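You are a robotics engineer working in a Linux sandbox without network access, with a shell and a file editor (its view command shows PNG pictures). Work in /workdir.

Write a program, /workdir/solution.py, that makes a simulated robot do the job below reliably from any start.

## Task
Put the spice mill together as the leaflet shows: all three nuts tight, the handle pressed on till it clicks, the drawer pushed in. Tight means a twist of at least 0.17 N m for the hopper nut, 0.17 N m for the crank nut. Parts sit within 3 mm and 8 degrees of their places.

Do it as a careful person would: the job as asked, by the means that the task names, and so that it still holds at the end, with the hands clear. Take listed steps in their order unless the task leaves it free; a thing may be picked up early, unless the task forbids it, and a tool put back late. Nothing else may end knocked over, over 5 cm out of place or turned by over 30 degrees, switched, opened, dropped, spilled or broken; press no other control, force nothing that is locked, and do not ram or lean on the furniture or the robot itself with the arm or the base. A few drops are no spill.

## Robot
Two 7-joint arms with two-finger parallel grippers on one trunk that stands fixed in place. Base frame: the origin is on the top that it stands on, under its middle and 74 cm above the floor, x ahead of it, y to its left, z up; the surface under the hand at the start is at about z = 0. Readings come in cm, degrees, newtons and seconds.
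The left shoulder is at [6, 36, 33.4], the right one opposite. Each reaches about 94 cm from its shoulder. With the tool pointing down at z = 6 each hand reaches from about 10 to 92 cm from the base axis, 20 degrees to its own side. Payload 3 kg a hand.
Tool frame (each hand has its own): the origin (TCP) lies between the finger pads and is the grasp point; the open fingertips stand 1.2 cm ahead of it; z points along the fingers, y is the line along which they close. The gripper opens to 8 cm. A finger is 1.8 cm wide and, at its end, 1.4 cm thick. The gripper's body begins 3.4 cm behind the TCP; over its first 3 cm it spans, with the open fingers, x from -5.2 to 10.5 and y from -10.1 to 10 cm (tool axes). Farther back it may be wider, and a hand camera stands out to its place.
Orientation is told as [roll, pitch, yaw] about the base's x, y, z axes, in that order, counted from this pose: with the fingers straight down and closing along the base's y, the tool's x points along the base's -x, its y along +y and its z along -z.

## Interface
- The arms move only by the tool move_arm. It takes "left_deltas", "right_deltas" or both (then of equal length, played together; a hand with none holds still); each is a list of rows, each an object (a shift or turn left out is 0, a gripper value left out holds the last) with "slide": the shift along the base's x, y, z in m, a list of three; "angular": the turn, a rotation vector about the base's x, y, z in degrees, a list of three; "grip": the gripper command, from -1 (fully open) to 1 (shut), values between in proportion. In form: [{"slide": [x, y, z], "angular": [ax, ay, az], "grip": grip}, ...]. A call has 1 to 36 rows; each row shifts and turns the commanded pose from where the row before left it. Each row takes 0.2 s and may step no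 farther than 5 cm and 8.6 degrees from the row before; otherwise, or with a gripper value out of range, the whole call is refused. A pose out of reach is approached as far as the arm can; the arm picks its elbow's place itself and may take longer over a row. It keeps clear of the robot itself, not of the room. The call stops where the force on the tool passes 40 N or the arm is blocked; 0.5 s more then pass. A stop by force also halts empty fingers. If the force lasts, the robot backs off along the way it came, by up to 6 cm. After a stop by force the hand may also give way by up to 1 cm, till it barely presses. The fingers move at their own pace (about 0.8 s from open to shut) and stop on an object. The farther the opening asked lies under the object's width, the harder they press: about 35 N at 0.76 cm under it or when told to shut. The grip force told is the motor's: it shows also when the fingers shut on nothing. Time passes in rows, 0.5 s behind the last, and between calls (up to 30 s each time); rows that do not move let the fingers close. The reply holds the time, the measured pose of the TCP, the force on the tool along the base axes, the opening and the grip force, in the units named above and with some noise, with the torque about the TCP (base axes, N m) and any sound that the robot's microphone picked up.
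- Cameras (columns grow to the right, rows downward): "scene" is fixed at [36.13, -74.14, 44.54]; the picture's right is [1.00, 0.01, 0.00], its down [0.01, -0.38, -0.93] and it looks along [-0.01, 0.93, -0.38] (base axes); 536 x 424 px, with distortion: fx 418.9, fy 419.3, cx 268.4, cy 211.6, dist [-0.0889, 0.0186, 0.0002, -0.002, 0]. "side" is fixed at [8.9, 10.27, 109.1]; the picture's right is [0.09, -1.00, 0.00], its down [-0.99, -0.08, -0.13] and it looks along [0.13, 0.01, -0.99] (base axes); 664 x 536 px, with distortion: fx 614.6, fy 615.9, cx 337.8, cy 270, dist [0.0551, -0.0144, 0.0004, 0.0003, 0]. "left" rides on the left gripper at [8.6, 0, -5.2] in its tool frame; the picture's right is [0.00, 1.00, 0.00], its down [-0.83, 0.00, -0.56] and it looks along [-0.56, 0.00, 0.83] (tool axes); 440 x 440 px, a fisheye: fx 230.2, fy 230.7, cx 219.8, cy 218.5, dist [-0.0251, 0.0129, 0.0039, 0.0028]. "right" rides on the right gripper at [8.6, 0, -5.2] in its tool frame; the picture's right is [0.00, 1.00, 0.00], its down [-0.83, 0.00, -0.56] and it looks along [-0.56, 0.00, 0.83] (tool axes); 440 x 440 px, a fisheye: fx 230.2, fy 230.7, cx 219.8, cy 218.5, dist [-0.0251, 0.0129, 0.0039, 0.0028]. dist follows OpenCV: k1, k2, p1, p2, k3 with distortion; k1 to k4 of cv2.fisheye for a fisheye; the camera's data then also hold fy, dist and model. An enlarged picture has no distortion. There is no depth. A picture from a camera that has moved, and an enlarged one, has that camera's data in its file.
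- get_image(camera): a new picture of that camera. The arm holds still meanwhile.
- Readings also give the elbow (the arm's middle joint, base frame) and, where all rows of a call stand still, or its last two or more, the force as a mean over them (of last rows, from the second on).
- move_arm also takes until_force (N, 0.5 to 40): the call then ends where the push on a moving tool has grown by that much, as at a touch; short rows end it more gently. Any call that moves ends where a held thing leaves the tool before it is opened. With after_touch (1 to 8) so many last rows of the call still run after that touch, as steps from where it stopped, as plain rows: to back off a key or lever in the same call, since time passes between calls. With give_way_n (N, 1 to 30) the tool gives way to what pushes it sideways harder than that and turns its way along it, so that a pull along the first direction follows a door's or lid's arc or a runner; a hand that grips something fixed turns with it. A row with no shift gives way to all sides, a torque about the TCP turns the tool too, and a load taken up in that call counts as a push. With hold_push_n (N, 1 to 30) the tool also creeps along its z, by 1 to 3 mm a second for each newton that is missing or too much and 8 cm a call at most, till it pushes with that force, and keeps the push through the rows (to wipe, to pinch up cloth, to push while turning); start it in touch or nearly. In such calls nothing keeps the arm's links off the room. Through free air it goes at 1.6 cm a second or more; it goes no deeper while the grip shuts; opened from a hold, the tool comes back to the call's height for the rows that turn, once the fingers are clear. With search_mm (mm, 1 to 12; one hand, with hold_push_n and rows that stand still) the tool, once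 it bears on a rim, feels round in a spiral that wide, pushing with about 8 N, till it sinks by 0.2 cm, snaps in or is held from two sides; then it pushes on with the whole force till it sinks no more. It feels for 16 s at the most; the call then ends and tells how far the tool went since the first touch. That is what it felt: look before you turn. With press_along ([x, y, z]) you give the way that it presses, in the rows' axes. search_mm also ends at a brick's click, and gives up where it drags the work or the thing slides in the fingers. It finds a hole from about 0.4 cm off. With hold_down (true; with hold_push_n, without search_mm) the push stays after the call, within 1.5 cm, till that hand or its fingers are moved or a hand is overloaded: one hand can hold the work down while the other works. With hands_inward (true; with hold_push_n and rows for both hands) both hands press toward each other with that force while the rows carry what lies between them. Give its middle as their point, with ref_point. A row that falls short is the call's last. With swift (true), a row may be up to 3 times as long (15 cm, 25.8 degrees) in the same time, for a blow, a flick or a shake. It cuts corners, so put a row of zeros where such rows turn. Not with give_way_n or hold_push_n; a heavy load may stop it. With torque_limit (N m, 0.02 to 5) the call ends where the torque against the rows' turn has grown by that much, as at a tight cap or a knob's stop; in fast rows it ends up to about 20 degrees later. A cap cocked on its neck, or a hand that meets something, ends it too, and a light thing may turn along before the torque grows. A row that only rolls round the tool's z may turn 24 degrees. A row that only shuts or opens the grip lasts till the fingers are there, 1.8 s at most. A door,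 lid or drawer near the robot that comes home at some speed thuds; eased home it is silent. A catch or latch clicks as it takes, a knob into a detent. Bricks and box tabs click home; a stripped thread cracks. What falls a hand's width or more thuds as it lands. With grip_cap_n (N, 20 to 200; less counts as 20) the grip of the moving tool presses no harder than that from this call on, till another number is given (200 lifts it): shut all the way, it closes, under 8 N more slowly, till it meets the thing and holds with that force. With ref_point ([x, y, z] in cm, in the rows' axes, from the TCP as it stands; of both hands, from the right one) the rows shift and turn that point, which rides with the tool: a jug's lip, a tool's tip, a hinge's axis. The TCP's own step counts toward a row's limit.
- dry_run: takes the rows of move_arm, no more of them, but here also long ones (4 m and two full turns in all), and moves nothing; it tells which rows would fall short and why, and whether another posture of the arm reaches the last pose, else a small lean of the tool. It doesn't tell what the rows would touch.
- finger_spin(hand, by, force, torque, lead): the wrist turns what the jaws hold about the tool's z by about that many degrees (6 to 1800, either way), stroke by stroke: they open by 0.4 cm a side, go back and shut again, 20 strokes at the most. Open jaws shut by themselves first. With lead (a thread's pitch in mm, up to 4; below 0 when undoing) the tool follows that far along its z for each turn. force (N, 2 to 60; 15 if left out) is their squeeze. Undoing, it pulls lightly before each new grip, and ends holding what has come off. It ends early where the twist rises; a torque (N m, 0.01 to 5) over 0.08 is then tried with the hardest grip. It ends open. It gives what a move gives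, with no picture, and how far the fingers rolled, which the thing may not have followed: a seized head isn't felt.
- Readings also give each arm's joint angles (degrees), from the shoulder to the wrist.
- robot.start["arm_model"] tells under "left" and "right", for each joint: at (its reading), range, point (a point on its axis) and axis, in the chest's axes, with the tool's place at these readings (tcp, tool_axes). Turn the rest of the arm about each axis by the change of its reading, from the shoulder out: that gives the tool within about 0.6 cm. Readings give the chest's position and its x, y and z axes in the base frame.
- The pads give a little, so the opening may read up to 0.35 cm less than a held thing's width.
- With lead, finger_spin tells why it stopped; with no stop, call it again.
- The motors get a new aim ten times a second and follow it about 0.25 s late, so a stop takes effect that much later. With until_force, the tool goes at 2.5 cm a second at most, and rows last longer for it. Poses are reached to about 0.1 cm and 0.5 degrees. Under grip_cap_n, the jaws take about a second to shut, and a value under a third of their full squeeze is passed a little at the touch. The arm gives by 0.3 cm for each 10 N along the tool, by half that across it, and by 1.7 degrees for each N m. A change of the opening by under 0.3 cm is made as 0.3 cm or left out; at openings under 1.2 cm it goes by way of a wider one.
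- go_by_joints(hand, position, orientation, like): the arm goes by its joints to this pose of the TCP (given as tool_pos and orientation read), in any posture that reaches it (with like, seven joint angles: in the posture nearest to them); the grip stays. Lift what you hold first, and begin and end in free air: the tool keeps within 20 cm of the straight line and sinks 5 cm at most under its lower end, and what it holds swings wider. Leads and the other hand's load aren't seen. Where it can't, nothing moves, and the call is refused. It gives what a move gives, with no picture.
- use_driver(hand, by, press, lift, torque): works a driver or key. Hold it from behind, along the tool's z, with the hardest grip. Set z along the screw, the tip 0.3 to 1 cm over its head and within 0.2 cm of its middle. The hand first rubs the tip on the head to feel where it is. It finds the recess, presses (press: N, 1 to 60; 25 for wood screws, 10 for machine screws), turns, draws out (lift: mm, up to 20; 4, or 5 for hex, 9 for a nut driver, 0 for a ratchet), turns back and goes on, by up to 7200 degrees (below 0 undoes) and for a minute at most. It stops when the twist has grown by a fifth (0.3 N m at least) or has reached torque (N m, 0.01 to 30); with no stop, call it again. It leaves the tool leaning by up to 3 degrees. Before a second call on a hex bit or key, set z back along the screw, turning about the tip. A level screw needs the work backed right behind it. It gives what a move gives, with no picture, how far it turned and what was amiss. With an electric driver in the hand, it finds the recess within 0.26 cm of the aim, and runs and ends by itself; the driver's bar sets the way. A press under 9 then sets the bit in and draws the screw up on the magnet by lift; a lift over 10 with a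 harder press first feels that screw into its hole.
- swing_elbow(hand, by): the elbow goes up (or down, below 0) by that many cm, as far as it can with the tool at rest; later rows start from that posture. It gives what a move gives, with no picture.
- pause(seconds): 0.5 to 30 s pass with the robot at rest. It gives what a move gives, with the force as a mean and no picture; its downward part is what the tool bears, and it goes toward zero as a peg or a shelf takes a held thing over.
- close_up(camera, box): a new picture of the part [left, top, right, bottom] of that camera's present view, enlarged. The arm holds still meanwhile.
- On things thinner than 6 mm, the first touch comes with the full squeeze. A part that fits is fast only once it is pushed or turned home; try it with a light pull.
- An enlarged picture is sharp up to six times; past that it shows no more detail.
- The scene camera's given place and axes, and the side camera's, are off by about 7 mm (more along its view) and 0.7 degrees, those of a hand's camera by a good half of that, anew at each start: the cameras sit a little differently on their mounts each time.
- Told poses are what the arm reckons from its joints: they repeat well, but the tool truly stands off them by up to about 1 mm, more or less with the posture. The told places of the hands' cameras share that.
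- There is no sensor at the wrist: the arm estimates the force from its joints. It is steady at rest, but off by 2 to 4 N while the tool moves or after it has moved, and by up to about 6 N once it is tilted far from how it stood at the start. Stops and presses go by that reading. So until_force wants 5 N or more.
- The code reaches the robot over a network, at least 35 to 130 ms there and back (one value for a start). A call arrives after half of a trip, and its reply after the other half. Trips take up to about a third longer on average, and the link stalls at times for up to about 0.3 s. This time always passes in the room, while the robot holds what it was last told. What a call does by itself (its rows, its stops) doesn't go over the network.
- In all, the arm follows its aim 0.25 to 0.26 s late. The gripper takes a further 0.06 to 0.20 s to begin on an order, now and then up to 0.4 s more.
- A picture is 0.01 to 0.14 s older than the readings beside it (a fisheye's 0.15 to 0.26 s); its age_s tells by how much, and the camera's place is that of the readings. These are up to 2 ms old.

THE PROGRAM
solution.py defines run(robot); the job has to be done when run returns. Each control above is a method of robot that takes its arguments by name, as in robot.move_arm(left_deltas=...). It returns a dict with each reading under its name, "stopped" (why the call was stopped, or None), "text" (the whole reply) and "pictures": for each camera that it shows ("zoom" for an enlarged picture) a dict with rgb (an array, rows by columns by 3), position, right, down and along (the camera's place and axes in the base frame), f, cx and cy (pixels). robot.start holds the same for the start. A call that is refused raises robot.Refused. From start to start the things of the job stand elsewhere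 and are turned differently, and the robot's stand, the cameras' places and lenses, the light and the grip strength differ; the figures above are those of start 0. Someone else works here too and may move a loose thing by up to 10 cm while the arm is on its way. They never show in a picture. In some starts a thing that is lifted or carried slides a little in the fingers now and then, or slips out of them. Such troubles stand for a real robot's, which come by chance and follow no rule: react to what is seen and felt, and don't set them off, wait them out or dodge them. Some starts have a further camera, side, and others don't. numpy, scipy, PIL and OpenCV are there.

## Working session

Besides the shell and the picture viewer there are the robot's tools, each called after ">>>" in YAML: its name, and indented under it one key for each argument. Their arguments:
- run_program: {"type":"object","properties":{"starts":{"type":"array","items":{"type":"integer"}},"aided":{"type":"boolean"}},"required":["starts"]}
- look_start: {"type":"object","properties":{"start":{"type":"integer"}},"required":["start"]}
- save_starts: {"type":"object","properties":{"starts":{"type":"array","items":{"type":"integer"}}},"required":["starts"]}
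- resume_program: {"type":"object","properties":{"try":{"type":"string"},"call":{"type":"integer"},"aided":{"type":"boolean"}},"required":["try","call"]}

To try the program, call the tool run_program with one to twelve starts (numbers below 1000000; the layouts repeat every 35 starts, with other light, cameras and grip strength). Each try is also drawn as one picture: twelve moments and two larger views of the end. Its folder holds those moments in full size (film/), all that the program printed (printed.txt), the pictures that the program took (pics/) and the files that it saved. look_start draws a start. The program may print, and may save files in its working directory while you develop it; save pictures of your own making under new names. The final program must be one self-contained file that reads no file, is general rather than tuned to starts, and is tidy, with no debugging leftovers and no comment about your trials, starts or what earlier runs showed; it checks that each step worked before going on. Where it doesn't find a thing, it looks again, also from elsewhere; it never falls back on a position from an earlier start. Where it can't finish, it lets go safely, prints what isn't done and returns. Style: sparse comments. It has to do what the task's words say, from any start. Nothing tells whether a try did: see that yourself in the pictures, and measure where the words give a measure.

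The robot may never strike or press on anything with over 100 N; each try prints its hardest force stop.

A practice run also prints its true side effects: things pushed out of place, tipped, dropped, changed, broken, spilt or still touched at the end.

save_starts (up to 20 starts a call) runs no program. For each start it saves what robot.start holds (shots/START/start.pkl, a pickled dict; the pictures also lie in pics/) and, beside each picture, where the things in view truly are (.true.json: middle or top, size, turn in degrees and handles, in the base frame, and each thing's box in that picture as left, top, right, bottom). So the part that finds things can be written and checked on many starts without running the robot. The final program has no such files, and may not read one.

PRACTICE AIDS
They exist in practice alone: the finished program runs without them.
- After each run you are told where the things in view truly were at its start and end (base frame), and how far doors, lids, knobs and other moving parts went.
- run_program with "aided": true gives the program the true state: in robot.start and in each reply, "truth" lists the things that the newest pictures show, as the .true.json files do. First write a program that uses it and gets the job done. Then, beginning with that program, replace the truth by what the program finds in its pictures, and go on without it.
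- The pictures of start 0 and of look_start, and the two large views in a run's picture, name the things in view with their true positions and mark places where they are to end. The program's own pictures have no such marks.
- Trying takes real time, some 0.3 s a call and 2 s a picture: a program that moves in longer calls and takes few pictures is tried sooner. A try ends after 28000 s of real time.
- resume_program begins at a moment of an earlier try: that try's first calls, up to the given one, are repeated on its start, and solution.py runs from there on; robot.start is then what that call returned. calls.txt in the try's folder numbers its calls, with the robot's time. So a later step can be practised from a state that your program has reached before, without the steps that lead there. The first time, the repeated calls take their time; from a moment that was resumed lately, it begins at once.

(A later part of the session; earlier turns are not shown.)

```bash
cd /workdir; cat src/g_move.py
```

```text
# ---------------------------------------------------------------- picking and placing

AWKWARD = 3.5
Move = collections.namedtuple('Move', 'cost hand grasp width q_from goal q_to')
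# How a part is fitted on a base: its seats there, the pitches of the grasp, and the offsets it passes on its way.
Fitting = collections.namedtuple('Fitting', 'base seats pitches way')


@functools.cache
def grasps(kind, pitches, spare=False):
    """The tool's poses on the part, with its width there, to which the open fingers come without meeting it."""
    found = []
    for (hold, width), pitch in itertools.product(kind.holds + kind.spare * spare, pitches):
        grasp = hold @ at(pitch=pitch) @ DOWN @ at(z=-0.35)
        front = [(x, side * (kind.spread(width) / 2 + y), z) for x in (-0.9, 0, 0.9) for side in (-1, 1)
                 for y, z in ((0.1, 1.2), (0.7, 1.2), (1.35, 1.2), (2.2, -0.7), (2.8, -1.8))]
        front += [(x, y, -3.2) for x in (-2, 0, 2) for y in range(-10, 11)]
        if not kind.mesh.hides(apply(grasp, -80 * Z), apply(grasp, front)).any():
            found.append((grasp, width))
    return found


def off_table(grasp, *poses):
    """The grasp, raised on the part till the fingertips clear the table with the part at each of these poses."""
    for pose in poses:
        T = pose @ grasp
        lowest = T[2, 3] + 1.2 * T[2, 2] - 0.9 * abs(T[2, 0]) - 3 * abs(T[2, 1])
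        grasp = inv(pose) @ shifted(T, max(0, 0.2 - lowest) * Z)
    return grasp


def lift_off(part, pose, T):
    """Where the tool goes from T once it holds the part at this pose: off the mill or out of the holder straight up."""
    if pose[2, 3] > 5:
        return shifted(T, max(17.5 - pose[2, 3], 3) * Z)
    return shifted(T, 5 * Z) if part.kind is SPINDLE else shifted(back(T, 4), Z)


def level(T):
    """Whether the tool at T points downward, with both fingers equally high."""
    return T[2, 2] < -0.2 and abs(T[2, 1]) < 0.15


def reach_for(room, part, pose, grasp):
    """Cost and postures for reaching to the part at this pose and away again, or None."""
    T = pose @ grasp
    if T[2, 2] < -0.2:
        return room.follow([back(T, 6), shifted(T, 0.3 * Z), lift_off(part, pose, T)])


def retreat(T):
    return shifted(back(T, 5), 2 * Z)


def way_in(fitting, seat, grasp):
    poses = [fitting.base.pose @ at(*offset) @ seat @ grasp for offset in fitting.way]
    return poses + [retreat(poses[-1])]


def plan_way_in(room, fitting, seat, grasp):
    """Cost and postures for the way in, or None; looking across the mill at an outlying seat costs more."""
    poses = way_in(fitting, seat, grasp)
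    plan = room.follow(poses)
    aside = norm((poses[0] @ CAMERA - fitting.base.pose)[:2, 3]) if norm(seat[:2, 3]) > 6 else np.inf
    return plan and (plan[0] + max(0, 2 - aside / 6), plan[1])


def plan_fitting(cell, part, pose, fitting):
    """The best way to take the part from this pose straight to the case, or None."""
    moves = []
    for hand in cell.hands:
        rooms, at_seat = {}, {}
        for grasp, width in grasps(part.kind, fitting.pitches):
            room = rooms.setdefault(width, hand.room(part.kind.spread(width), (part,), alone=True))
            grasp = off_table(grasp, pose)
            pick = level(pose @ grasp) and reach_for(room, part, pose, grasp)
            for seat in fitting.seats if pick else ():
                key = (width, *(seat @ grasp).round(2).ravel())
                if key not in at_seat:
                    at_seat[key] = plan_way_in(room, fitting, seat, grasp)
                if at_seat[key]:
                    cost, postures = at_seat[key]
                    cost += pick[0] + norm(pick[1][-1] - postures[0]) / 250 + 1 + grasp[2, 2] + width / 10
                    cost += part.grudge(hand, grasp)
                    moves.append(Move(cost, hand, grasp, width, pick[1][0], seat, postures[0]))
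    return min(moves, key=best, default=None)


def plan_delivery(hand, fitting):
    """The best way to fit the part as it sits in the fingers, or None."""
    part, grasp, width = hand.held, inv(hand.grasp), hand.span
    hand.held = None
    room = hand.room(width + 1, (part,), alone=True)
    hand.held = part
    plans = [(seat, plan_way_in(room, fitting, seat, grasp)) for seat in fitting.seats]
    return min((Move(plan[0] + norm(plan[1][0] - hand.q) / 100, hand, grasp, width, None, seat, plan[1][0])
                for seat, plan in plans if plan), key=best, default=None)


def free_spots(cell, part, reserved=()):
    """A few places on the table with room for the part and a hand."""
    spots = np.array([(x, y, 0) for x in range(16, 50, 2) for y in range(-44, 46, 2)], float)
    room = np.min([block_distance(blk, spots + h * Z) + (3 if blk[0][2, 3] + blk[1][2] < 2.6 else 0)
                   for blk in [*cell.blocks((part,)), *cell.stand, *reserved] for h in (1, 8)], 0) - part.kind.radius
    worth = np.where(room > 4.5, np.minimum(room, 11) - norm(spots - part.middle) / 12, -np.inf)
    for _ in range(5):
        if np.isfinite(worth.max()):
            spot = spots[worth.argmax()]
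            yield spot
            worth[norm(spots - spot) < 14] = -np.inf


def places(cell, part, pose, reserved=()):
    """The rests that are no less upright than this pose, the most upright first, each with spots for it."""
    for rest in sorted(part.kind.rests, key=lambda T: -T[2, 2]):
        if part.kind is SPINDLE and rest[2, 2] > 0.9:
            yield IN_HOLDER, cell.parts['holder'].pose[:3, 3]
        elif rest[2, 2] > pose[2, 2] - 0.3:
            yield from ((rest, spot) for spot in free_spots(cell, part, reserved))


def plan_puts(room, part, grasp, rest, spot):
    for goal in (at(*spot, yaw) @ rest for yaw in range(0, 360, 30)):
        put = reach_for(room, part, goal, grasp)
        if put:
            yield put[0], goal, put[1][-1]


def plan_picks(cell, part, pose):
    """Ways to take the part by any of its holds, as (cost, the grasp's share of it, hand, grasp, width, room)."""
    picks = []
    for hand, (grasp, width) in itertools.product(cell.hands, grasps(part.kind, range(0, 360, 10), True)):
        if level(pose @ grasp):
            room = hand.room(part.kind.spread(width), (part,), alone=True)
            pick = reach_for(room, part, pose, off_table(grasp, pose))
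            if pick:
                extra = 1 + (pose @ grasp)[2, 2] + part.grudge(hand, grasp)
                picks.append((pick[0] + extra, extra, hand, grasp, width, room))
    return sorted(picks, key=best)


def plan_shifts(cell, part, pose, reserved=()):
    """Ways to set the part down elsewhere."""
    picks = plan_picks(cell, part, pose)
    for rest, spot in places(cell, part, pose, reserved):
        moves = []
        usable = [pick for pick in picks if level(rest @ pick[3])]
        for _, extra, hand, grasp, width, room in usable[:8]:
            grasp = off_table(grasp, pose, rest)
            pick = reach_for(room, part, pose, grasp)
            for cost, goal, q in plan_puts(room, part, grasp, rest, spot) if pick else ():
                cost += pick[0] + extra + norm(pick[1][-1] - q) / 250
                moves.append(Move(cost, hand, grasp, width, pick[1][0], goal, q))
        yield from sorted(moves, key=best)[:2]


def plan_shift(cell, part, pose, fitting, depth):
    """A move on the table after which the part can be fitted with at most depth more such moves."""
    plans = []
    for move in itertools.islice(plan_shifts(cell, part, pose), (12, 4, 2)[depth]):
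        then = plan_shift(cell, part, move.goal, fitting, depth - 1) if depth else \
            plan_fitting(cell, part, move.goal, fitting)
        if then:
            plans.append(move._replace(cost=move.cost + then.cost))
        if len(plans) == (1 if depth else 6):
            break
    return min(plans, key=best, default=None)


def take(part, move):
    hand = move.hand
    hand.cell.suspect = part
    park(hand.other)
    part.tried.append((hand, move.grasp))
    hand.grip(part.kind.spread(move.width))
    hand.travel(move.q_from, back(part.pose @ move.grasp, 6))
    sight(hand, part)
    T = part.pose @ move.grasp
    if hand.touch(T, 0.4, 12):
        part.tried += 4 * part.tried[-1:]
    else:
        hand.settle(T)
    if norm((hand.pose - T)[:3, 3]) > 0.7:
        raise Failed(f'the fingers do not get to the {part.kind.name}')
    hand.grip(0)
    log('gripped', brief(hand.cell.state, hand.name))  #D
    if not -0.45 < hand.width - move.width < 0.3:
        hand.grip(part.kind.spread(move.width))
        raise Failed(f'the fingers missed the {part.kind.name}')
    hand.held, hand.grasp, hand.span = part, inv(hand.pose) @ part.pose, hand.width
    hand.grasp[1, 3] = inv(move.grasp)[1, 3]
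    hand.way_out = [lift_off(part, part.pose, hand.pose)]
    hand.back_out()
    hand.cell.squeeze = 0.0
    inspect(hand)


def let_go(hand, pose, width, away):
    """Leaves the held part at this pose and takes the open hand away from it."""
    hand.held.pose, hand.held = pose, None
    hand.grip(min(width, 8))
    hand.way_out = [away]
    hand.back_out()


def put(hand, goal, q):
    part = hand.held
    hand.travel(q, lift_off(part, goal, goal @ inv(hand.grasp)))
    inspect(hand)
    T = goal @ inv(hand.grasp)
    if not hand.touch(shifted(T, Z), 0.5, 10):
        hand.touch(shifted(T, -0.1 * Z), 0.2, 6)
    log('put', brief(hand.cell.state, hand.name))  #D
    let_go(hand, goal, part.kind.spread(hand.span), back(hand.pose, 6))


def hanging(part, grasp, height=1.8, pitch=0, roll=0):
    """The part's pose over the origin with the tool leaning so, at this height or as low as the part lets it."""
    pose = at(z=height, pitch=pitch, roll=roll) @ DOWN @ inv(grasp)
    lowest = apply(pose, part.mesh.points)[:, 2].min()
    return shifted(pose, max(0, 0.2 - lowest) * Z - apply(pose, part.kind.middle) * (1, 1, 0))


def set_down(hand, reserved=()):
    """Puts the held part on the table, to be taken anew; where it has no rest, as it hangs."""
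    park(hand.other)
    part, hand.held = hand.held, None
    room, grasp = hand.room(part.kind.spread(hand.span), (part,)), inv(hand.grasp)
    hand.held = part
    anyhow = [(hanging(part, grasp), spot) for spot in free_spots(hand.cell, part, reserved)]
    for rest, spot in (*places(hand.cell, part, DOWN, reserved), *anyhow):
        plans = list(plan_puts(room, part, off_table(grasp, rest), rest, spot))
        if plans:
            put(hand, *min(plans, key=lambda plan: plan[0] + norm(plan[2] - hand.q) / 100)[1:])
            if any(rest is pose for pose, _ in anyhow):
                raise Failed(f'the {part.kind.name} had to be put down as it hung')
            return
    raise Failed(f'no place to put the {part.kind.name} down')


def steady(move):
    """Whether the held part still sits in the fingers as the move has it."""
    return alike(inv(move.hand.grasp), move.grasp, 0.8, 10)


def shift_part(part, move, reserved=()):
    log('shift', part.kind.name, move.hand.name, round(move.cost, 2), fmt(part.pose @ move.grasp @ DOWN), fmt(move.goal))  #D
    take(part, move)
    if steady(move):
        put(move.hand, move.goal, move.q_to)
    else:
        set_down(move.hand, reserved)


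def put_aside(cell, part, reserved):
    """Takes a loose part out of the reserved blocks; tells whether there was a way."""
    move = min(itertools.islice(plan_shifts(cell, part, part.pose, reserved), 6), key=best, default=None)
    if move:
        shift_part(part, move, reserved)
    return bool(move)


def plan_push(cell, part, reserved):
    """The best way to push the part toward open table with shut fingers, as (cost, hand, poses, posture), or None."""
    things, plans = cell.blocks((part,)) + cell.stand, []
    rooms = [(hand, hand.room(0, (part,), alone=True)) for hand in cell.hands]
    middle = part.middle * (1, 1, 0) + 0.5 * Z

    def crowding(point):
        return np.log(sum(np.exp(-block_distance(blk, point + 3 * Z) / 3) for blk in (*things, *reserved)))

    for direction, length in itertools.product(range(0, 360, 30), (6, 4)):
        way = about(2, direction) @ X
        if gap(things, part.points + np.linspace(2, length, 4)[:, None, None] * way) < 0.3:
            continue
        gain = crowding(middle) - crowding(middle + length * way)
        in_reach = bool(plan_picks(cell, part, shifted(part.pose, length * way)))
        if gain < -0.5 * (not reserved) and not in_reach:
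            continue
        behind = next(middle - s * way for s in np.arange(2, 12, 0.3) if gap(part.blocks, middle[None] - s * way) > 2)
        cost = norm(behind - middle) / 2 - 2 * gain - 3 * in_reach - length / 2
        for (hand, room), yaw, pitch in itertools.product(rooms, range(0, 360, 45), (0, -20, -32, 25, 45)):
            start = at(*behind[:2], 1.75, direction + yaw, pitch) @ DOWN
            end = shifted(start, (length + 1) * way)
            poses = [back(start, 5), start, end, shifted(back(end, 5), -way)]
            plan = room.follow(poses)
            if plan:
                plans.append((cost + plan[0] + yaw % 90 / 30, hand, poses, plan[1][0]))
    return min(plans, key=best, default=None)


def push_out(cell, part, reserved=()):
    """Pushes a part that no hand can take; tells whether there was a way."""
    plan = part.kind is not SPINDLE and part.pose[2, 3] < 5 and plan_push(cell, part, reserved)
    if not plan:
        return False
    _, hand, (above, start, end, away), q = plan
    log('push', part.kind.name, hand.name, fmt(start @ DOWN), fmt(end @ DOWN))  #D
    cell.suspect = part
    park(hand.other)
    hand.grip(0)
    hand.travel(q, above)
    if not hand.touch(start, 0.5, 10):
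        hand.touch(end, 0.4, 12)
        part.pose = shifted(part.pose, (hand.pose - start)[:3, 3] * (0.85, 0.85, 0))
    hand.way_out = [shifted(away, (hand.pose - end)[:3, 3])]
    hand.back_out()
    find_again(cell)
    return True


def tip_over(cell, part):
    """Lets a tumbled part go in a lean from which it falls nearer to upright, if a hand can."""
    options = []
    for cost, _, hand, grasp, width, room in plan_picks(cell, part, part.pose):
        grasp = off_table(grasp, part.pose)
        for lean in ((1.8, 50, 0), (1.8, -25, 0), (5, 0, 45), (5, 0, -45)):
            leant = hanging(part, grasp, *lean)
            lands = part.mesh.toppled(leant[2, :3])[2]
            if lands > part.pose[2, 2] + 0.4:
                options.append((cost / 10 - 2 * round(lands) - leant[2, 2], hand, grasp, width, room, leant))
    spots = [*free_spots(cell, part), part.middle * (1, 1, 0)]
    for (_, hand, grasp, width, room, leant), spot in itertools.product(sorted(options, key=best)[:8], spots):
        puts = list(plan_puts(room, part, grasp, leant, spot))
        if puts:
            cost, goal, q = min(puts, key=best)
            log('tip', part.kind.name, hand.name, fmt(goal))  #D
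            shift_part(part, Move(cost, hand, grasp, width, reach_for(room, part, part.pose, grasp)[1][0], goal, q))
            raise Failed(f'the {part.kind.name} had to be tipped over')


def pick_up(cell, part, fitting):
    """Takes the part and returns the move that fits it, or else shifts it or a neighbour so that there will be one."""
    move = plan_fitting(cell, part, part.pose, fitting)
    reserved = [post(8, 0, 5, *part.middle[:2])]
    if not move and part.pose[2, 2] < min(part.rests[0][2, 2] - 0.4, 0.6):
        tip_over(cell, part)
        if put_aside(cell, part, reserved):
            return None
    shifts = (plan_shift(cell, part, part.pose, fitting, depth) for depth in range(1 if move else 3))
    shift = None if move and move.cost < AWKWARD else next(filter(None, shifts), None)
    if move and not (shift and shift.cost < move.cost):
        log('fit plan', part.kind.name, move.hand.name, round(move.cost, 2), move.width, fmt(move.grasp @ DOWN))  #D
        take(part, move)
        return move
    if shift:
        return shift_part(part, shift)
    movable = [other for other in cell.loose if other is not part and other.kind is not SPINDLE and len(other.tried) < 2]
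    neighbours = sorted(((gap(other.blocks, part.points), other) for other in movable), key=best)
    if not any(put_aside(cell, other, reserved) for away, other in neighbours if away < 12) and not push_out(cell, part):
        # In a narrow gap, the margin round the gripper's body is given up bit by bit.
        if cell.squeeze > 1:
            raise Failed(f'no way to take the {part.kind.name}')
        cell.squeeze += 0.4
        log('squeeze', cell.squeeze)  #D


def fetch(cell, part, fitting):
    """Brings the part before its seat, setting it down on the way if it needs another grasp."""
    for _ in range(8):
        hand = next((hand for hand in cell.hands if hand.held is part), None)
        move = plan_delivery(hand, fitting) if hand else pick_up(cell, part, fitting)
        if move and steady(move):
            park(move.hand.other)
            move.hand.travel(move.q_to, way_in(fitting, move.goal, move.grasp)[0])
            return move
        if hand:
            set_down(hand)
    raise Failed(f'no way to bring the {part.kind.name} to its place')


def line_up(move, base, offset):
    """Holds the part at this offset from its seat, going by pictures of both; returns the tool's pose at the seat."""
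    hand, name = move.hand, move.hand.held.kind.name
    for reach in (0.8, 0.4):
        log('showing', showing(hand, base, hand.pose))  #D
        if showing(hand, base, hand.pose) > 0.1 and hand.held.kind is not DRAWER:
            sight(hand, base, reach)
        elif reach > 0.5:
            peek(hand, base)
        if not inspect(hand):
            raise Failed(f'the {name} is not seen well in the fingers')
        if not steady(move):
            raise Failed(f'the {name} has shifted in the fingers')
        hand.settle(base.pose @ at(*offset) @ move.goal @ inv(hand.grasp))
    hand.way_out.append(hand.pose)
    log('aligned', brief(hand.cell.state, hand.name))  #D
    return base.pose @ move.goal @ inv(hand.grasp)


def feel_in(hand, T, slack):
    """Lowers the held part till the tool is at T, feeling round where it bears on a rim."""
    hand.touch(shifted(T, -0.15 * Z), 0.15, 6)
    log('lowered', (hand.pose - T)[:3, 3].round(2), brief(hand.cell.state, hand.name))  #D
    for width in (3, 4):
        if (hand.pose - T)[2, 3] > slack:
            hand.play([{}] * 5, hold_push_n=8, search_mm=width, press_along=[0, 0, -1])
            log('felt', (hand.pose - T)[:3, 3].round(2), brief(hand.cell.state, hand.name))  #D
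    if (hand.pose - T)[2, 3] > slack:
        raise Failed(f'the {hand.held.kind.name} does not go in')


def peck_in(hand, T, way, offsets, slack):
    """Advances the held part this way till the tool is at T; where it meets a rim, it backs off and tries beside."""
    before = (hand.pose - T)[:3, 3] @ way * way
    for offset in offsets:
        goal = shifted(T, offset)
        hand.settle(shifted(goal, before))
        hand.touch(shifted(goal, 0.15 * way), 0.09, 6)
        log('pecked', np.round(offset, 2), round((T - hand.pose)[:3, 3] @ way, 2), brief(hand.cell.state, hand.name))  #D
        if (T - hand.pose)[:3, 3] @ way < slack:
            return goal
        hand.line(shifted(goal, before))
    raise Failed(f'the {hand.held.kind.name} does not go in')
```

```bash
cd /workdir; cat src/h_steps.py src/k_run.py
```

```text
# ---------------------------------------------------------------- parts that are set on from above

THREAD, LEAD, CRANK_FOOT = 0.6, 0.1, 14.35


def from_above(base, seat, kind, pitches, high, low=0.0):
    seats = [seat @ at(yaw=yaw) for yaw in range(0, 360, kind.period or 20)]
    return Fitting(base, seats, pitches, [(0, 0, high), (0, 0, low + 0.4)])


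def drop_in(cell, part, fitting, near, slack=0.4):
    """Lowers the part on its seat from a height near it, and returns the move with the part still in the hand."""
    move = fetch(cell, part, fitting)
    T = line_up(move, fitting.base, (0, 0, near))
    feel_in(move.hand, shifted(T, (fitting.way[-1][2] - 0.4) * Z), slack)
    return move


def leave(move, base):
    hand, part = move.hand, move.hand.held
    part.seat = inv(hand.cell.case.pose) @ base.pose @ move.goal
    let_go(hand, base.pose @ move.goal, move.width + 0.9, retreat(hand.pose))


def check_seat(hand, part, slack=0.25):
    """Looks whether the part is down on its seat; if not, it counts as loose again."""
    height = offset_along(hand, part, Z, 2.5)
    tlog(hand.cell, part)  #D
    if height > slack:
        part.seat, part.pose = None, shifted(part.pose, (height if np.isfinite(height) else 0.8) * Z)
        raise Failed(f'the {part.kind.name} does not sit in its place')
    return height


def fit_spindle(cell, part):
    move = drop_in(cell, part, from_above(cell.case, at(z=BEARING - 0.95), SPINDLE, (0, 20, -20, 70), 5), 1.5)
    leave(move, cell.case)
    check_seat(move.hand, part, 0.4)


def fit_ring(cell, part):
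    move = drop_in(cell, part, from_above(cell.case, at(z=6.95), RING, (45,), 10.5, 0.8), 2.3)
    leave(move, cell.case)
    check_seat(move.hand, part, 0.4)


def fit_hopper(cell, part):
    move = drop_in(cell, part, from_above(cell.case, at(z=CASE_TOP), HOPPER, (0, 20), 9), 3.7)
    leave(move, cell.case)
    check_seat(move.hand, part, 0.4)
    cell.case.mesh = MILL.mesh


def fit_collar(cell, part):
    move = drop_in(cell, part, from_above(cell.case, at(z=13.1), COLLAR, (0, 20), 5.5), 3.6)
    leave(move, cell.case)
    check_seat(move.hand, part, 0.4)


def hover(cell, height):
    return go_to_any(cell, [at(*cell.case.pose[:2, 3], height, yaw) @ DOWN for yaw in sorted(range(-180, 180, 30), key=abs)])


def measure_square(hand):
    """Measures how the spindle's square is turned."""
    spindle = hand.cell.parts['spindle']
    view, screens = hand.zoom(apply(spindle.pose, [8 * Z, 11 * Z]), 0.6), screens_for(hand, spindle)
    _, pose = max((refine([view], SPINDLE.mesh, spindle.pose @ at(yaw=yaw), (0.05, 0.05, 0.05, 0, 0, 10), 0.15, screens)
                   for yaw in range(0, 90, 15)), key=best)
    log('square', round(_, 2), round(yaw_of(inv(spindle.pose) @ pose), 1))  #D
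    dbg('square', view, [(SPINDLE.mesh, pose)], screens)  #D
    spindle.seat = spindle.seat @ at(yaw=yaw_of(inv(spindle.pose) @ pose))
    spindle.pose = hand.cell.case.pose @ spindle.seat


def empty_hands(cell):
    for hand in cell.hands:
        if hand.held:
            set_down(hand)


def fit_crank(cell, part):
    empty_hands(cell)
    measure_square(hover(cell, 21))
    square = at(z=CRANK_FOOT, yaw=yaw_of(cell.parts['spindle'].seat))
    fitting = from_above(cell.case, square, SPINDLE, (0,), 4)
    leave(drop_in(cell, part, fitting, 2.3), cell.case)
    tlog(cell, part)  #D
    try:
        measure_crank(hover(cell, 22))
    except Failed:
        part.seat = None
        raise


def fit_handle(cell, part):
    crank = cell.parts['crank']
    if part.tried and abs(measure_crank(hover(cell, 22))) > 15:
        empty_hands(cell)
        point_crank(cell, cell.parts['crank nut'])
    move = fetch(cell, part, from_above(crank, at(STUD_X, 0, 0.78), HANDLE, (0, 20, 50, 70, 80, 90), 4, 1.0))
    hand, clicks = move.hand, cell.clicks
    T = line_up(move, crank, (0, 0, 2.0))
    peck_in(hand, shifted(T, 0.7 * Z), -Z, lifted([(0, 0), *circle(0.22, count=6), *circle(0.42, count=8)], 0), 0.35)
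    for push in (15, 21, 28):
        if cell.clicks == clicks and (hand.pose - T)[2, 3] > -1:
            hand.play([{}] * 12, hold_push_n=push, press_along=[0, 0, -1])
            log('pressed', push, round((hand.pose - T)[2, 3], 2), brief(cell.state, hand.name))  #D
    if cell.clicks == clicks:
        raise Failed('the handle does not click')
    leave(move, crank)
    offset_along(hand, part, Z, 2)  #D
    tlog(cell, part, crank)  #D


# ---------------------------------------------------------------- nuts

def set_nut(cell, part, seat):
    """Sets a nut on the start of its thread."""
    move = drop_in(cell, part, from_above(cell.case, seat, part.kind, (0,), 4, THREAD), 1.9, 0.22)
    leave(move, cell.case)
    part.to_turn = 360 * THREAD / LEAD
    if check_seat(move.hand, part, THREAD + 0.4) < 0.2 and part.kind is NUT:
        part.seat, part.pose = None, part.pose @ TWINS[NUT][1]
        raise Failed('the hopper nut is upside down and misses its thread')


def roll(angle, step):
    count = int(abs(angle) / step - 1e-6) + 1
    return [{'angular': [0, 0, angle / count]}] * count


def plan_strokes(room, centre, swing):
    """The best turn of the tool for strokes about this centre, as (cost, pose, posture above it, swing), or None."""
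    plans = []
    for yaw in range(0, 360, 15):
        T = at(*centre, yaw) @ DOWN
        plan = room.follow([shifted(T, 5 * Z), T, T @ at(yaw=-swing), T @ at(yaw=swing)])
        if plan:
            plans.append((plan[0], T, plan[1][0], swing))
    return min(plans, key=best, default=None)


def nut_centre(nut):
    return nut.pose[:3, 3] + (1.7 if nut.kind is CAP else 1.5) * Z


def choose_turner(cell, nut):
    """The hand that turns this nut best, and its plan of strokes."""
    for swing in (45, 30, 20):
        plans = [(hand, plan_strokes(hand.room(3.4, (nut,), alone=True), nut_centre(nut), swing)) for hand in cell.hands]
        plans = [(plan[0] + norm(plan[2] - hand.q) / 100, hand, plan) for hand, plan in plans if plan]
        if plans:
            return min(plans, key=best)[1:]
    raise Failed(f'no way to turn the {nut.kind.name}')


def over_nut(hand, strokes):
    hand.grip(3.4)
    hand.travel(strokes[2], shifted(strokes[1], 5 * Z))


def run_down(hand, nut, centre, swing):
    """Turns a nut in strokes about the tool's pose centre; tells whether it stands, with the pads slipping round it."""

    def rolled():
        return swing - wrap(yaw_of(hand.pose) - yaw_of(centre))

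    def stroke(grip, angle, step, **options):
        if rolled() > 5:
            hand.play([{'grip': opening(3.4)}] + roll(rolled(), 22))
        rows = hand.rows(blend(hand.pose, middle @ at(yaw=-swing), 0.7))
        return hand.play(rows + [{'grip': grip}] + roll(-angle, step), **options)

    def twists(grip):
        stroke(grip, 5, 5)
        felt = [hand.read('moment')[2]]
        widths = [hand.width]  #D
        while rolled() < min(2 * swing, 60) - 3 and hand.width > 1.8:
            felt.append(hand.play(roll(-5, 5))[f'{hand.name}_moment'][2])
            widths.append(hand.width)  #D
        log('twists', np.round(felt, 2), np.mean(felt).round(2), widths)  #D
        return np.clip(felt, np.median(felt) - 0.12, np.median(felt) + 0.12).mean()

    # The twist reads noisily and the crank nut's joint is soft, so it has to be felt over several strokes.
    middle, firm = centre, 0
    for _ in range(14):
        while nut.to_turn > -20:
            stroke(1, min(2 * swing, nut.to_turn + 30), 15, torque_limit=0.7)
            nut.to_turn -= max(rolled() - 3, 10)
            log('stroke', round(nut.to_turn), brief(hand.cell.state, hand.name))  #D
            if hand.width < 1.8:
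                return False
            middle = shifted(centre, 0.5 * (hand.pose - centre)[:3, 3] * (1, 1, 0))
        idle = twists(opening(3.4))
        twist = twists(1) - idle
        firm = firm + 1 if twist > 0.09 else max(firm - 1, 0)
        if hand.width < 1.8 or firm == (3 if nut.kind is CAP else 2):
            return hand.width > 1.8
        nut.to_turn = 60 if twist < 0.06 else 20
    return False


def jerk_tight(hand, centre, swing):
    """Quick strokes, in which the pads strike the nut's corners, twist harder than the grip can in slow ones."""
    angle = min(2 * swing, 23.7 * max(2 * swing // 23.7, 2))
    stroke = [{**row, 'grip': 1} for row in roll(-angle, 24)] + [{'grip': opening(3.1)}] + roll(angle, 24)
    for _ in range(4):
        hand.settle(centre @ at(yaw=-angle / 2))
        if hand.play(2 * stroke)['stopped']:
            raise Failed('the fingers met something beside the nut')


def reach_round(hand, nut, strokes):
    middle = frame(nut_centre(nut), strokes[1][:3, :3])
    hand.settle(shifted(middle, 2.5 * Z))
    if hand.touch(middle, 0.5, 10) and norm((hand.pose - middle)[:3, 3]) > 0.5:
        raise Failed(f'the fingers met something at the {nut.kind.name}')
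    return middle


def draw_off(hand):
    hand.grip(3.4)
    hand.line(back(hand.pose, 5))
    hand.way_out = [hand.pose]
    sight(hand, hand.cell.case)


def screw(hand, nut, strokes):
    over_nut(hand, strokes)
    sight(hand, hand.cell.case)
    tight = run_down(hand, nut, reach_round(hand, nut, strokes), strokes[3])
    grip = hand.read('grip_force')
    draw_off(hand)
    for _ in range(sum(tight and grip < weak for weak in (36, 29))):
        ylog(hand.cell, nut)  #D
        jerk_tight(hand, reach_round(hand, nut, strokes), strokes[3])
        draw_off(hand)
    ylog(hand.cell, nut)  #D
    height = offset_along(hand, nut, Z, 1.2)
    tlog(hand.cell, nut)  #D
    if height == np.inf:
        nut.seat = None
    if not tight or height > 0.3:
        raise Failed(f'the {nut.kind.name} is not tight on its seat')


def fit_hopper_nut(cell, part):
    if part.seat is None:
        taken = [other.seat[0, 3] for other in cell.parts.values() if other.kind is NUT and other.seat is not None]
        set_nut(cell, part, at(-taken[0] if taken else STUD_X, 0, 9.1))
    hand, strokes = choose_turner(cell, part)
    park(hand.other)
    screw(hand, part, strokes)


def plan_stop(cell, cap):
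    """Poses for one hand to stand in the crank's way while the other turns the crank nut."""
    crank, stops = cell.parts['crank'], []
    for hand in cell.hands:
        room = hand.room(0, alone=True)
        for yaw, tilt, flip in itertools.product(range(0, 360, 15), (60, 75, 90), (0, 180)):
            T = at(*cap.pose[:2, 3], 0, yaw) @ at(7, 0, 14.1, pitch=tilt) @ at(yaw=flip) @ DOWN
            plan = abs(wrap(yaw - yaw_of(crank.pose))) > 35 and room.follow([back(T, 6), T])
            if plan:
                stops.append((plan[0], hand, T, plan[1]))
    stops.sort(key=best)
    for swing in (45, 30):
        plans = []
        for cost, helper, T, postures in stops[:40]:
            room = helper.other.room(3.4, (cap,))
            centres, radii = helper.arm.spheres(postures[-1], finger_spheres(0))
            room.other = centres[0], radii
            strokes = plan_strokes(room, nut_centre(cap), swing)
            if strokes:
                plans.append((cost + strokes[0], helper, T, postures[0], strokes))
            if len(plans) == 6:
                break
        if plans:
            return min(plans, key=best)[1:]
    raise Failed('no way to hold the crank')


def fit_crank_nut(cell, part):
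    if part.seat is None:
        set_nut(cell, part, at(z=15.15))
    measure_crank(hover(cell, 22))
    helper, T, q, strokes = plan_stop(cell, part)
    log('stop', helper.name, fmt(T @ DOWN), q.round(), strokes[3], fmt(strokes[1] @ DOWN))  #D
    park(helper.other)
    helper.grip(0)
    helper.travel(q, back(T, 6))
    helper.touch(T, 0.5, 10)
    part.to_turn += 90 + (yaw_of(cell.parts['crank'].pose) - heading((T - part.pose)[:3, 3]) - 12) % 360
    screw(helper.other, part, strokes)
    helper.back_out()


def measure_crank(hand):
    """Measures which way the fitted crank points."""
    cell, crank = hand.cell, hand.cell.parts['crank']
    hub = cell.case.pose @ at(z=CRANK_FOOT)
    view = hand.zoom(apply(hub, lifted(circle(8.5), 1)))
    handle = cell.parts['handle']
    screens = [(mesh, T) for mesh, T in screens_for(hand, crank) if mesh is not HANDLE.mesh]
    mesh = CRANK.mesh if handle.seat is None else CRANK.mesh.joined(HANDLE.mesh, at(STUD_X, 0, 0.75))
    poses = [hub @ at(yaw=yaw, pitch=droop) for yaw in range(0, 360, 4) for droop in (0, 5, 11)]
    found = search(view, mesh, poses, grid(0.2, 0.2), 0.25, screens, 3)
    score, pose = max((refine([view], mesh, T, (0.1, 0.1, 0.1, 2, 2, 4), 0.3, screens) for _, T in found), key=best)
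    log('crank', round(score, 2), fmt(inv(hub) @ pose))  #D
    dbg('crank', view, [(mesh, pose)], screens)  #D
    if score < CRANK.sure:
        raise Failed('the crank is not seen on the spindle')
    crank.seat = at(z=CRANK_FOOT, yaw=yaw_of(inv(hub) @ pose))
    if handle.seat is not None:
        handle.seat = crank.seat @ at(STUD_X, 0, 0.75)
    cell.place(cell.case, cell.case.pose)
    return yaw_of(crank.seat)


def point_crank(cell, cap):
    """Swings the crank by its nut, the way that tightens, till it points along the case."""
    hand, strokes = choose_turner(cell, cap)
    _, middle, _, swing = strokes
    park(hand.other)
    over_nut(hand, strokes)
    for tries in range(5):
        angle = (measure_crank(hand) + 15) % 360 - 15
        tlog(cell, cell.parts['crank'], cap, cell.parts['spindle'])  #D
        if abs(angle) < 2 + 0.5 * tries:
            return
        count = int(abs(angle) / 2 / swing) + 1
        for _ in range(count):
            hand.line(middle @ at(yaw=-angle / count / 2), 1.0, 8)
            hand.play([{'grip': 1}] + roll(-angle / count, 8) + [{}, {'grip': opening(3.4)}])
        hand.line(shifted(middle, 5 * Z))
    raise Failed('the crank does not point along the case')


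# ---------------------------------------------------------------- the job

STEPS = [
    ('room round the case', 'case', make_room),
    ('spindle in its bearing', 'spindle', fit_spindle),
    ('burr ring in its pocket', 'burr ring', fit_ring),
    ('hopper on the case', 'hopper', fit_hopper),
    ('first hopper nut tight', 'hopper nut', fit_hopper_nut),
    ('second hopper nut tight', 'hopper nut 2', fit_hopper_nut),
    ('collar on the spindle', 'collar', fit_collar),
    ('crank on the square', 'crank', fit_crank),
    ('crank nut tight', 'crank nut', fit_crank_nut),
    ('crank along the case', 'crank nut', point_crank),
    ('handle pressed on', 'handle', fit_handle),
    ('crank still along the case', 'crank nut', point_crank),
    ('drawer pushed in', 'drawer', fit_drawer),
    ('crank left along the case', 'crank nut', point_crank),
]


def withdraw(cell):
    """Takes both hands out of the work, opening the fingers if they hold no loose part."""
    for hand in cell.hands:
        with contextlib.suppress(Failed):
            if hand.way_out and not hand.held and hand.width > 0.5:
                hand.grip(min(hand.width + 1, 8))
            hand.back_out()


def recover(cell, tries):
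    withdraw(cell)
    holder = next((hand for hand in cell.hands if hand.held), None)
    if holder and tries % 2 == 0:
        set_down(holder)
    find_again(cell)


def carry_out(cell, part, step):
    for tries in range(12):
        try:
            if tries:
                recover(cell, tries)
            return step(cell, part)
        except Failed as why:
            print(f'trying again: {why}')
            log('FAILED', why)  #D
    raise Failed('too many tries')


def clear_away(cell):
    withdraw(cell)
    for hand in cell.hands:
        with contextlib.suppress(Failed):
            if hand.held:
                set_down(hand)
            park(hand)


def assemble(cell, steps):
    while steps:
        _, name, step = steps[0]
        log('STEP', steps[0][0])  #D
        carry_out(cell, cell.parts[name], step)
        steps.pop(0)
        checkpoint(cell, str(len(STEPS) - len(steps)))  #D


def run(robot):
    cell, steps = Cell(robot), list(STEPS)
    try:
        survey(cell)
        assemble(cell, steps)
    except Failed as why:
        print(f'stopping: {why}')
    clear_away(cell)
    print('not done: ' + ', '.join(title for title, _, _ in steps) if steps else 'the spice mill is together')
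```

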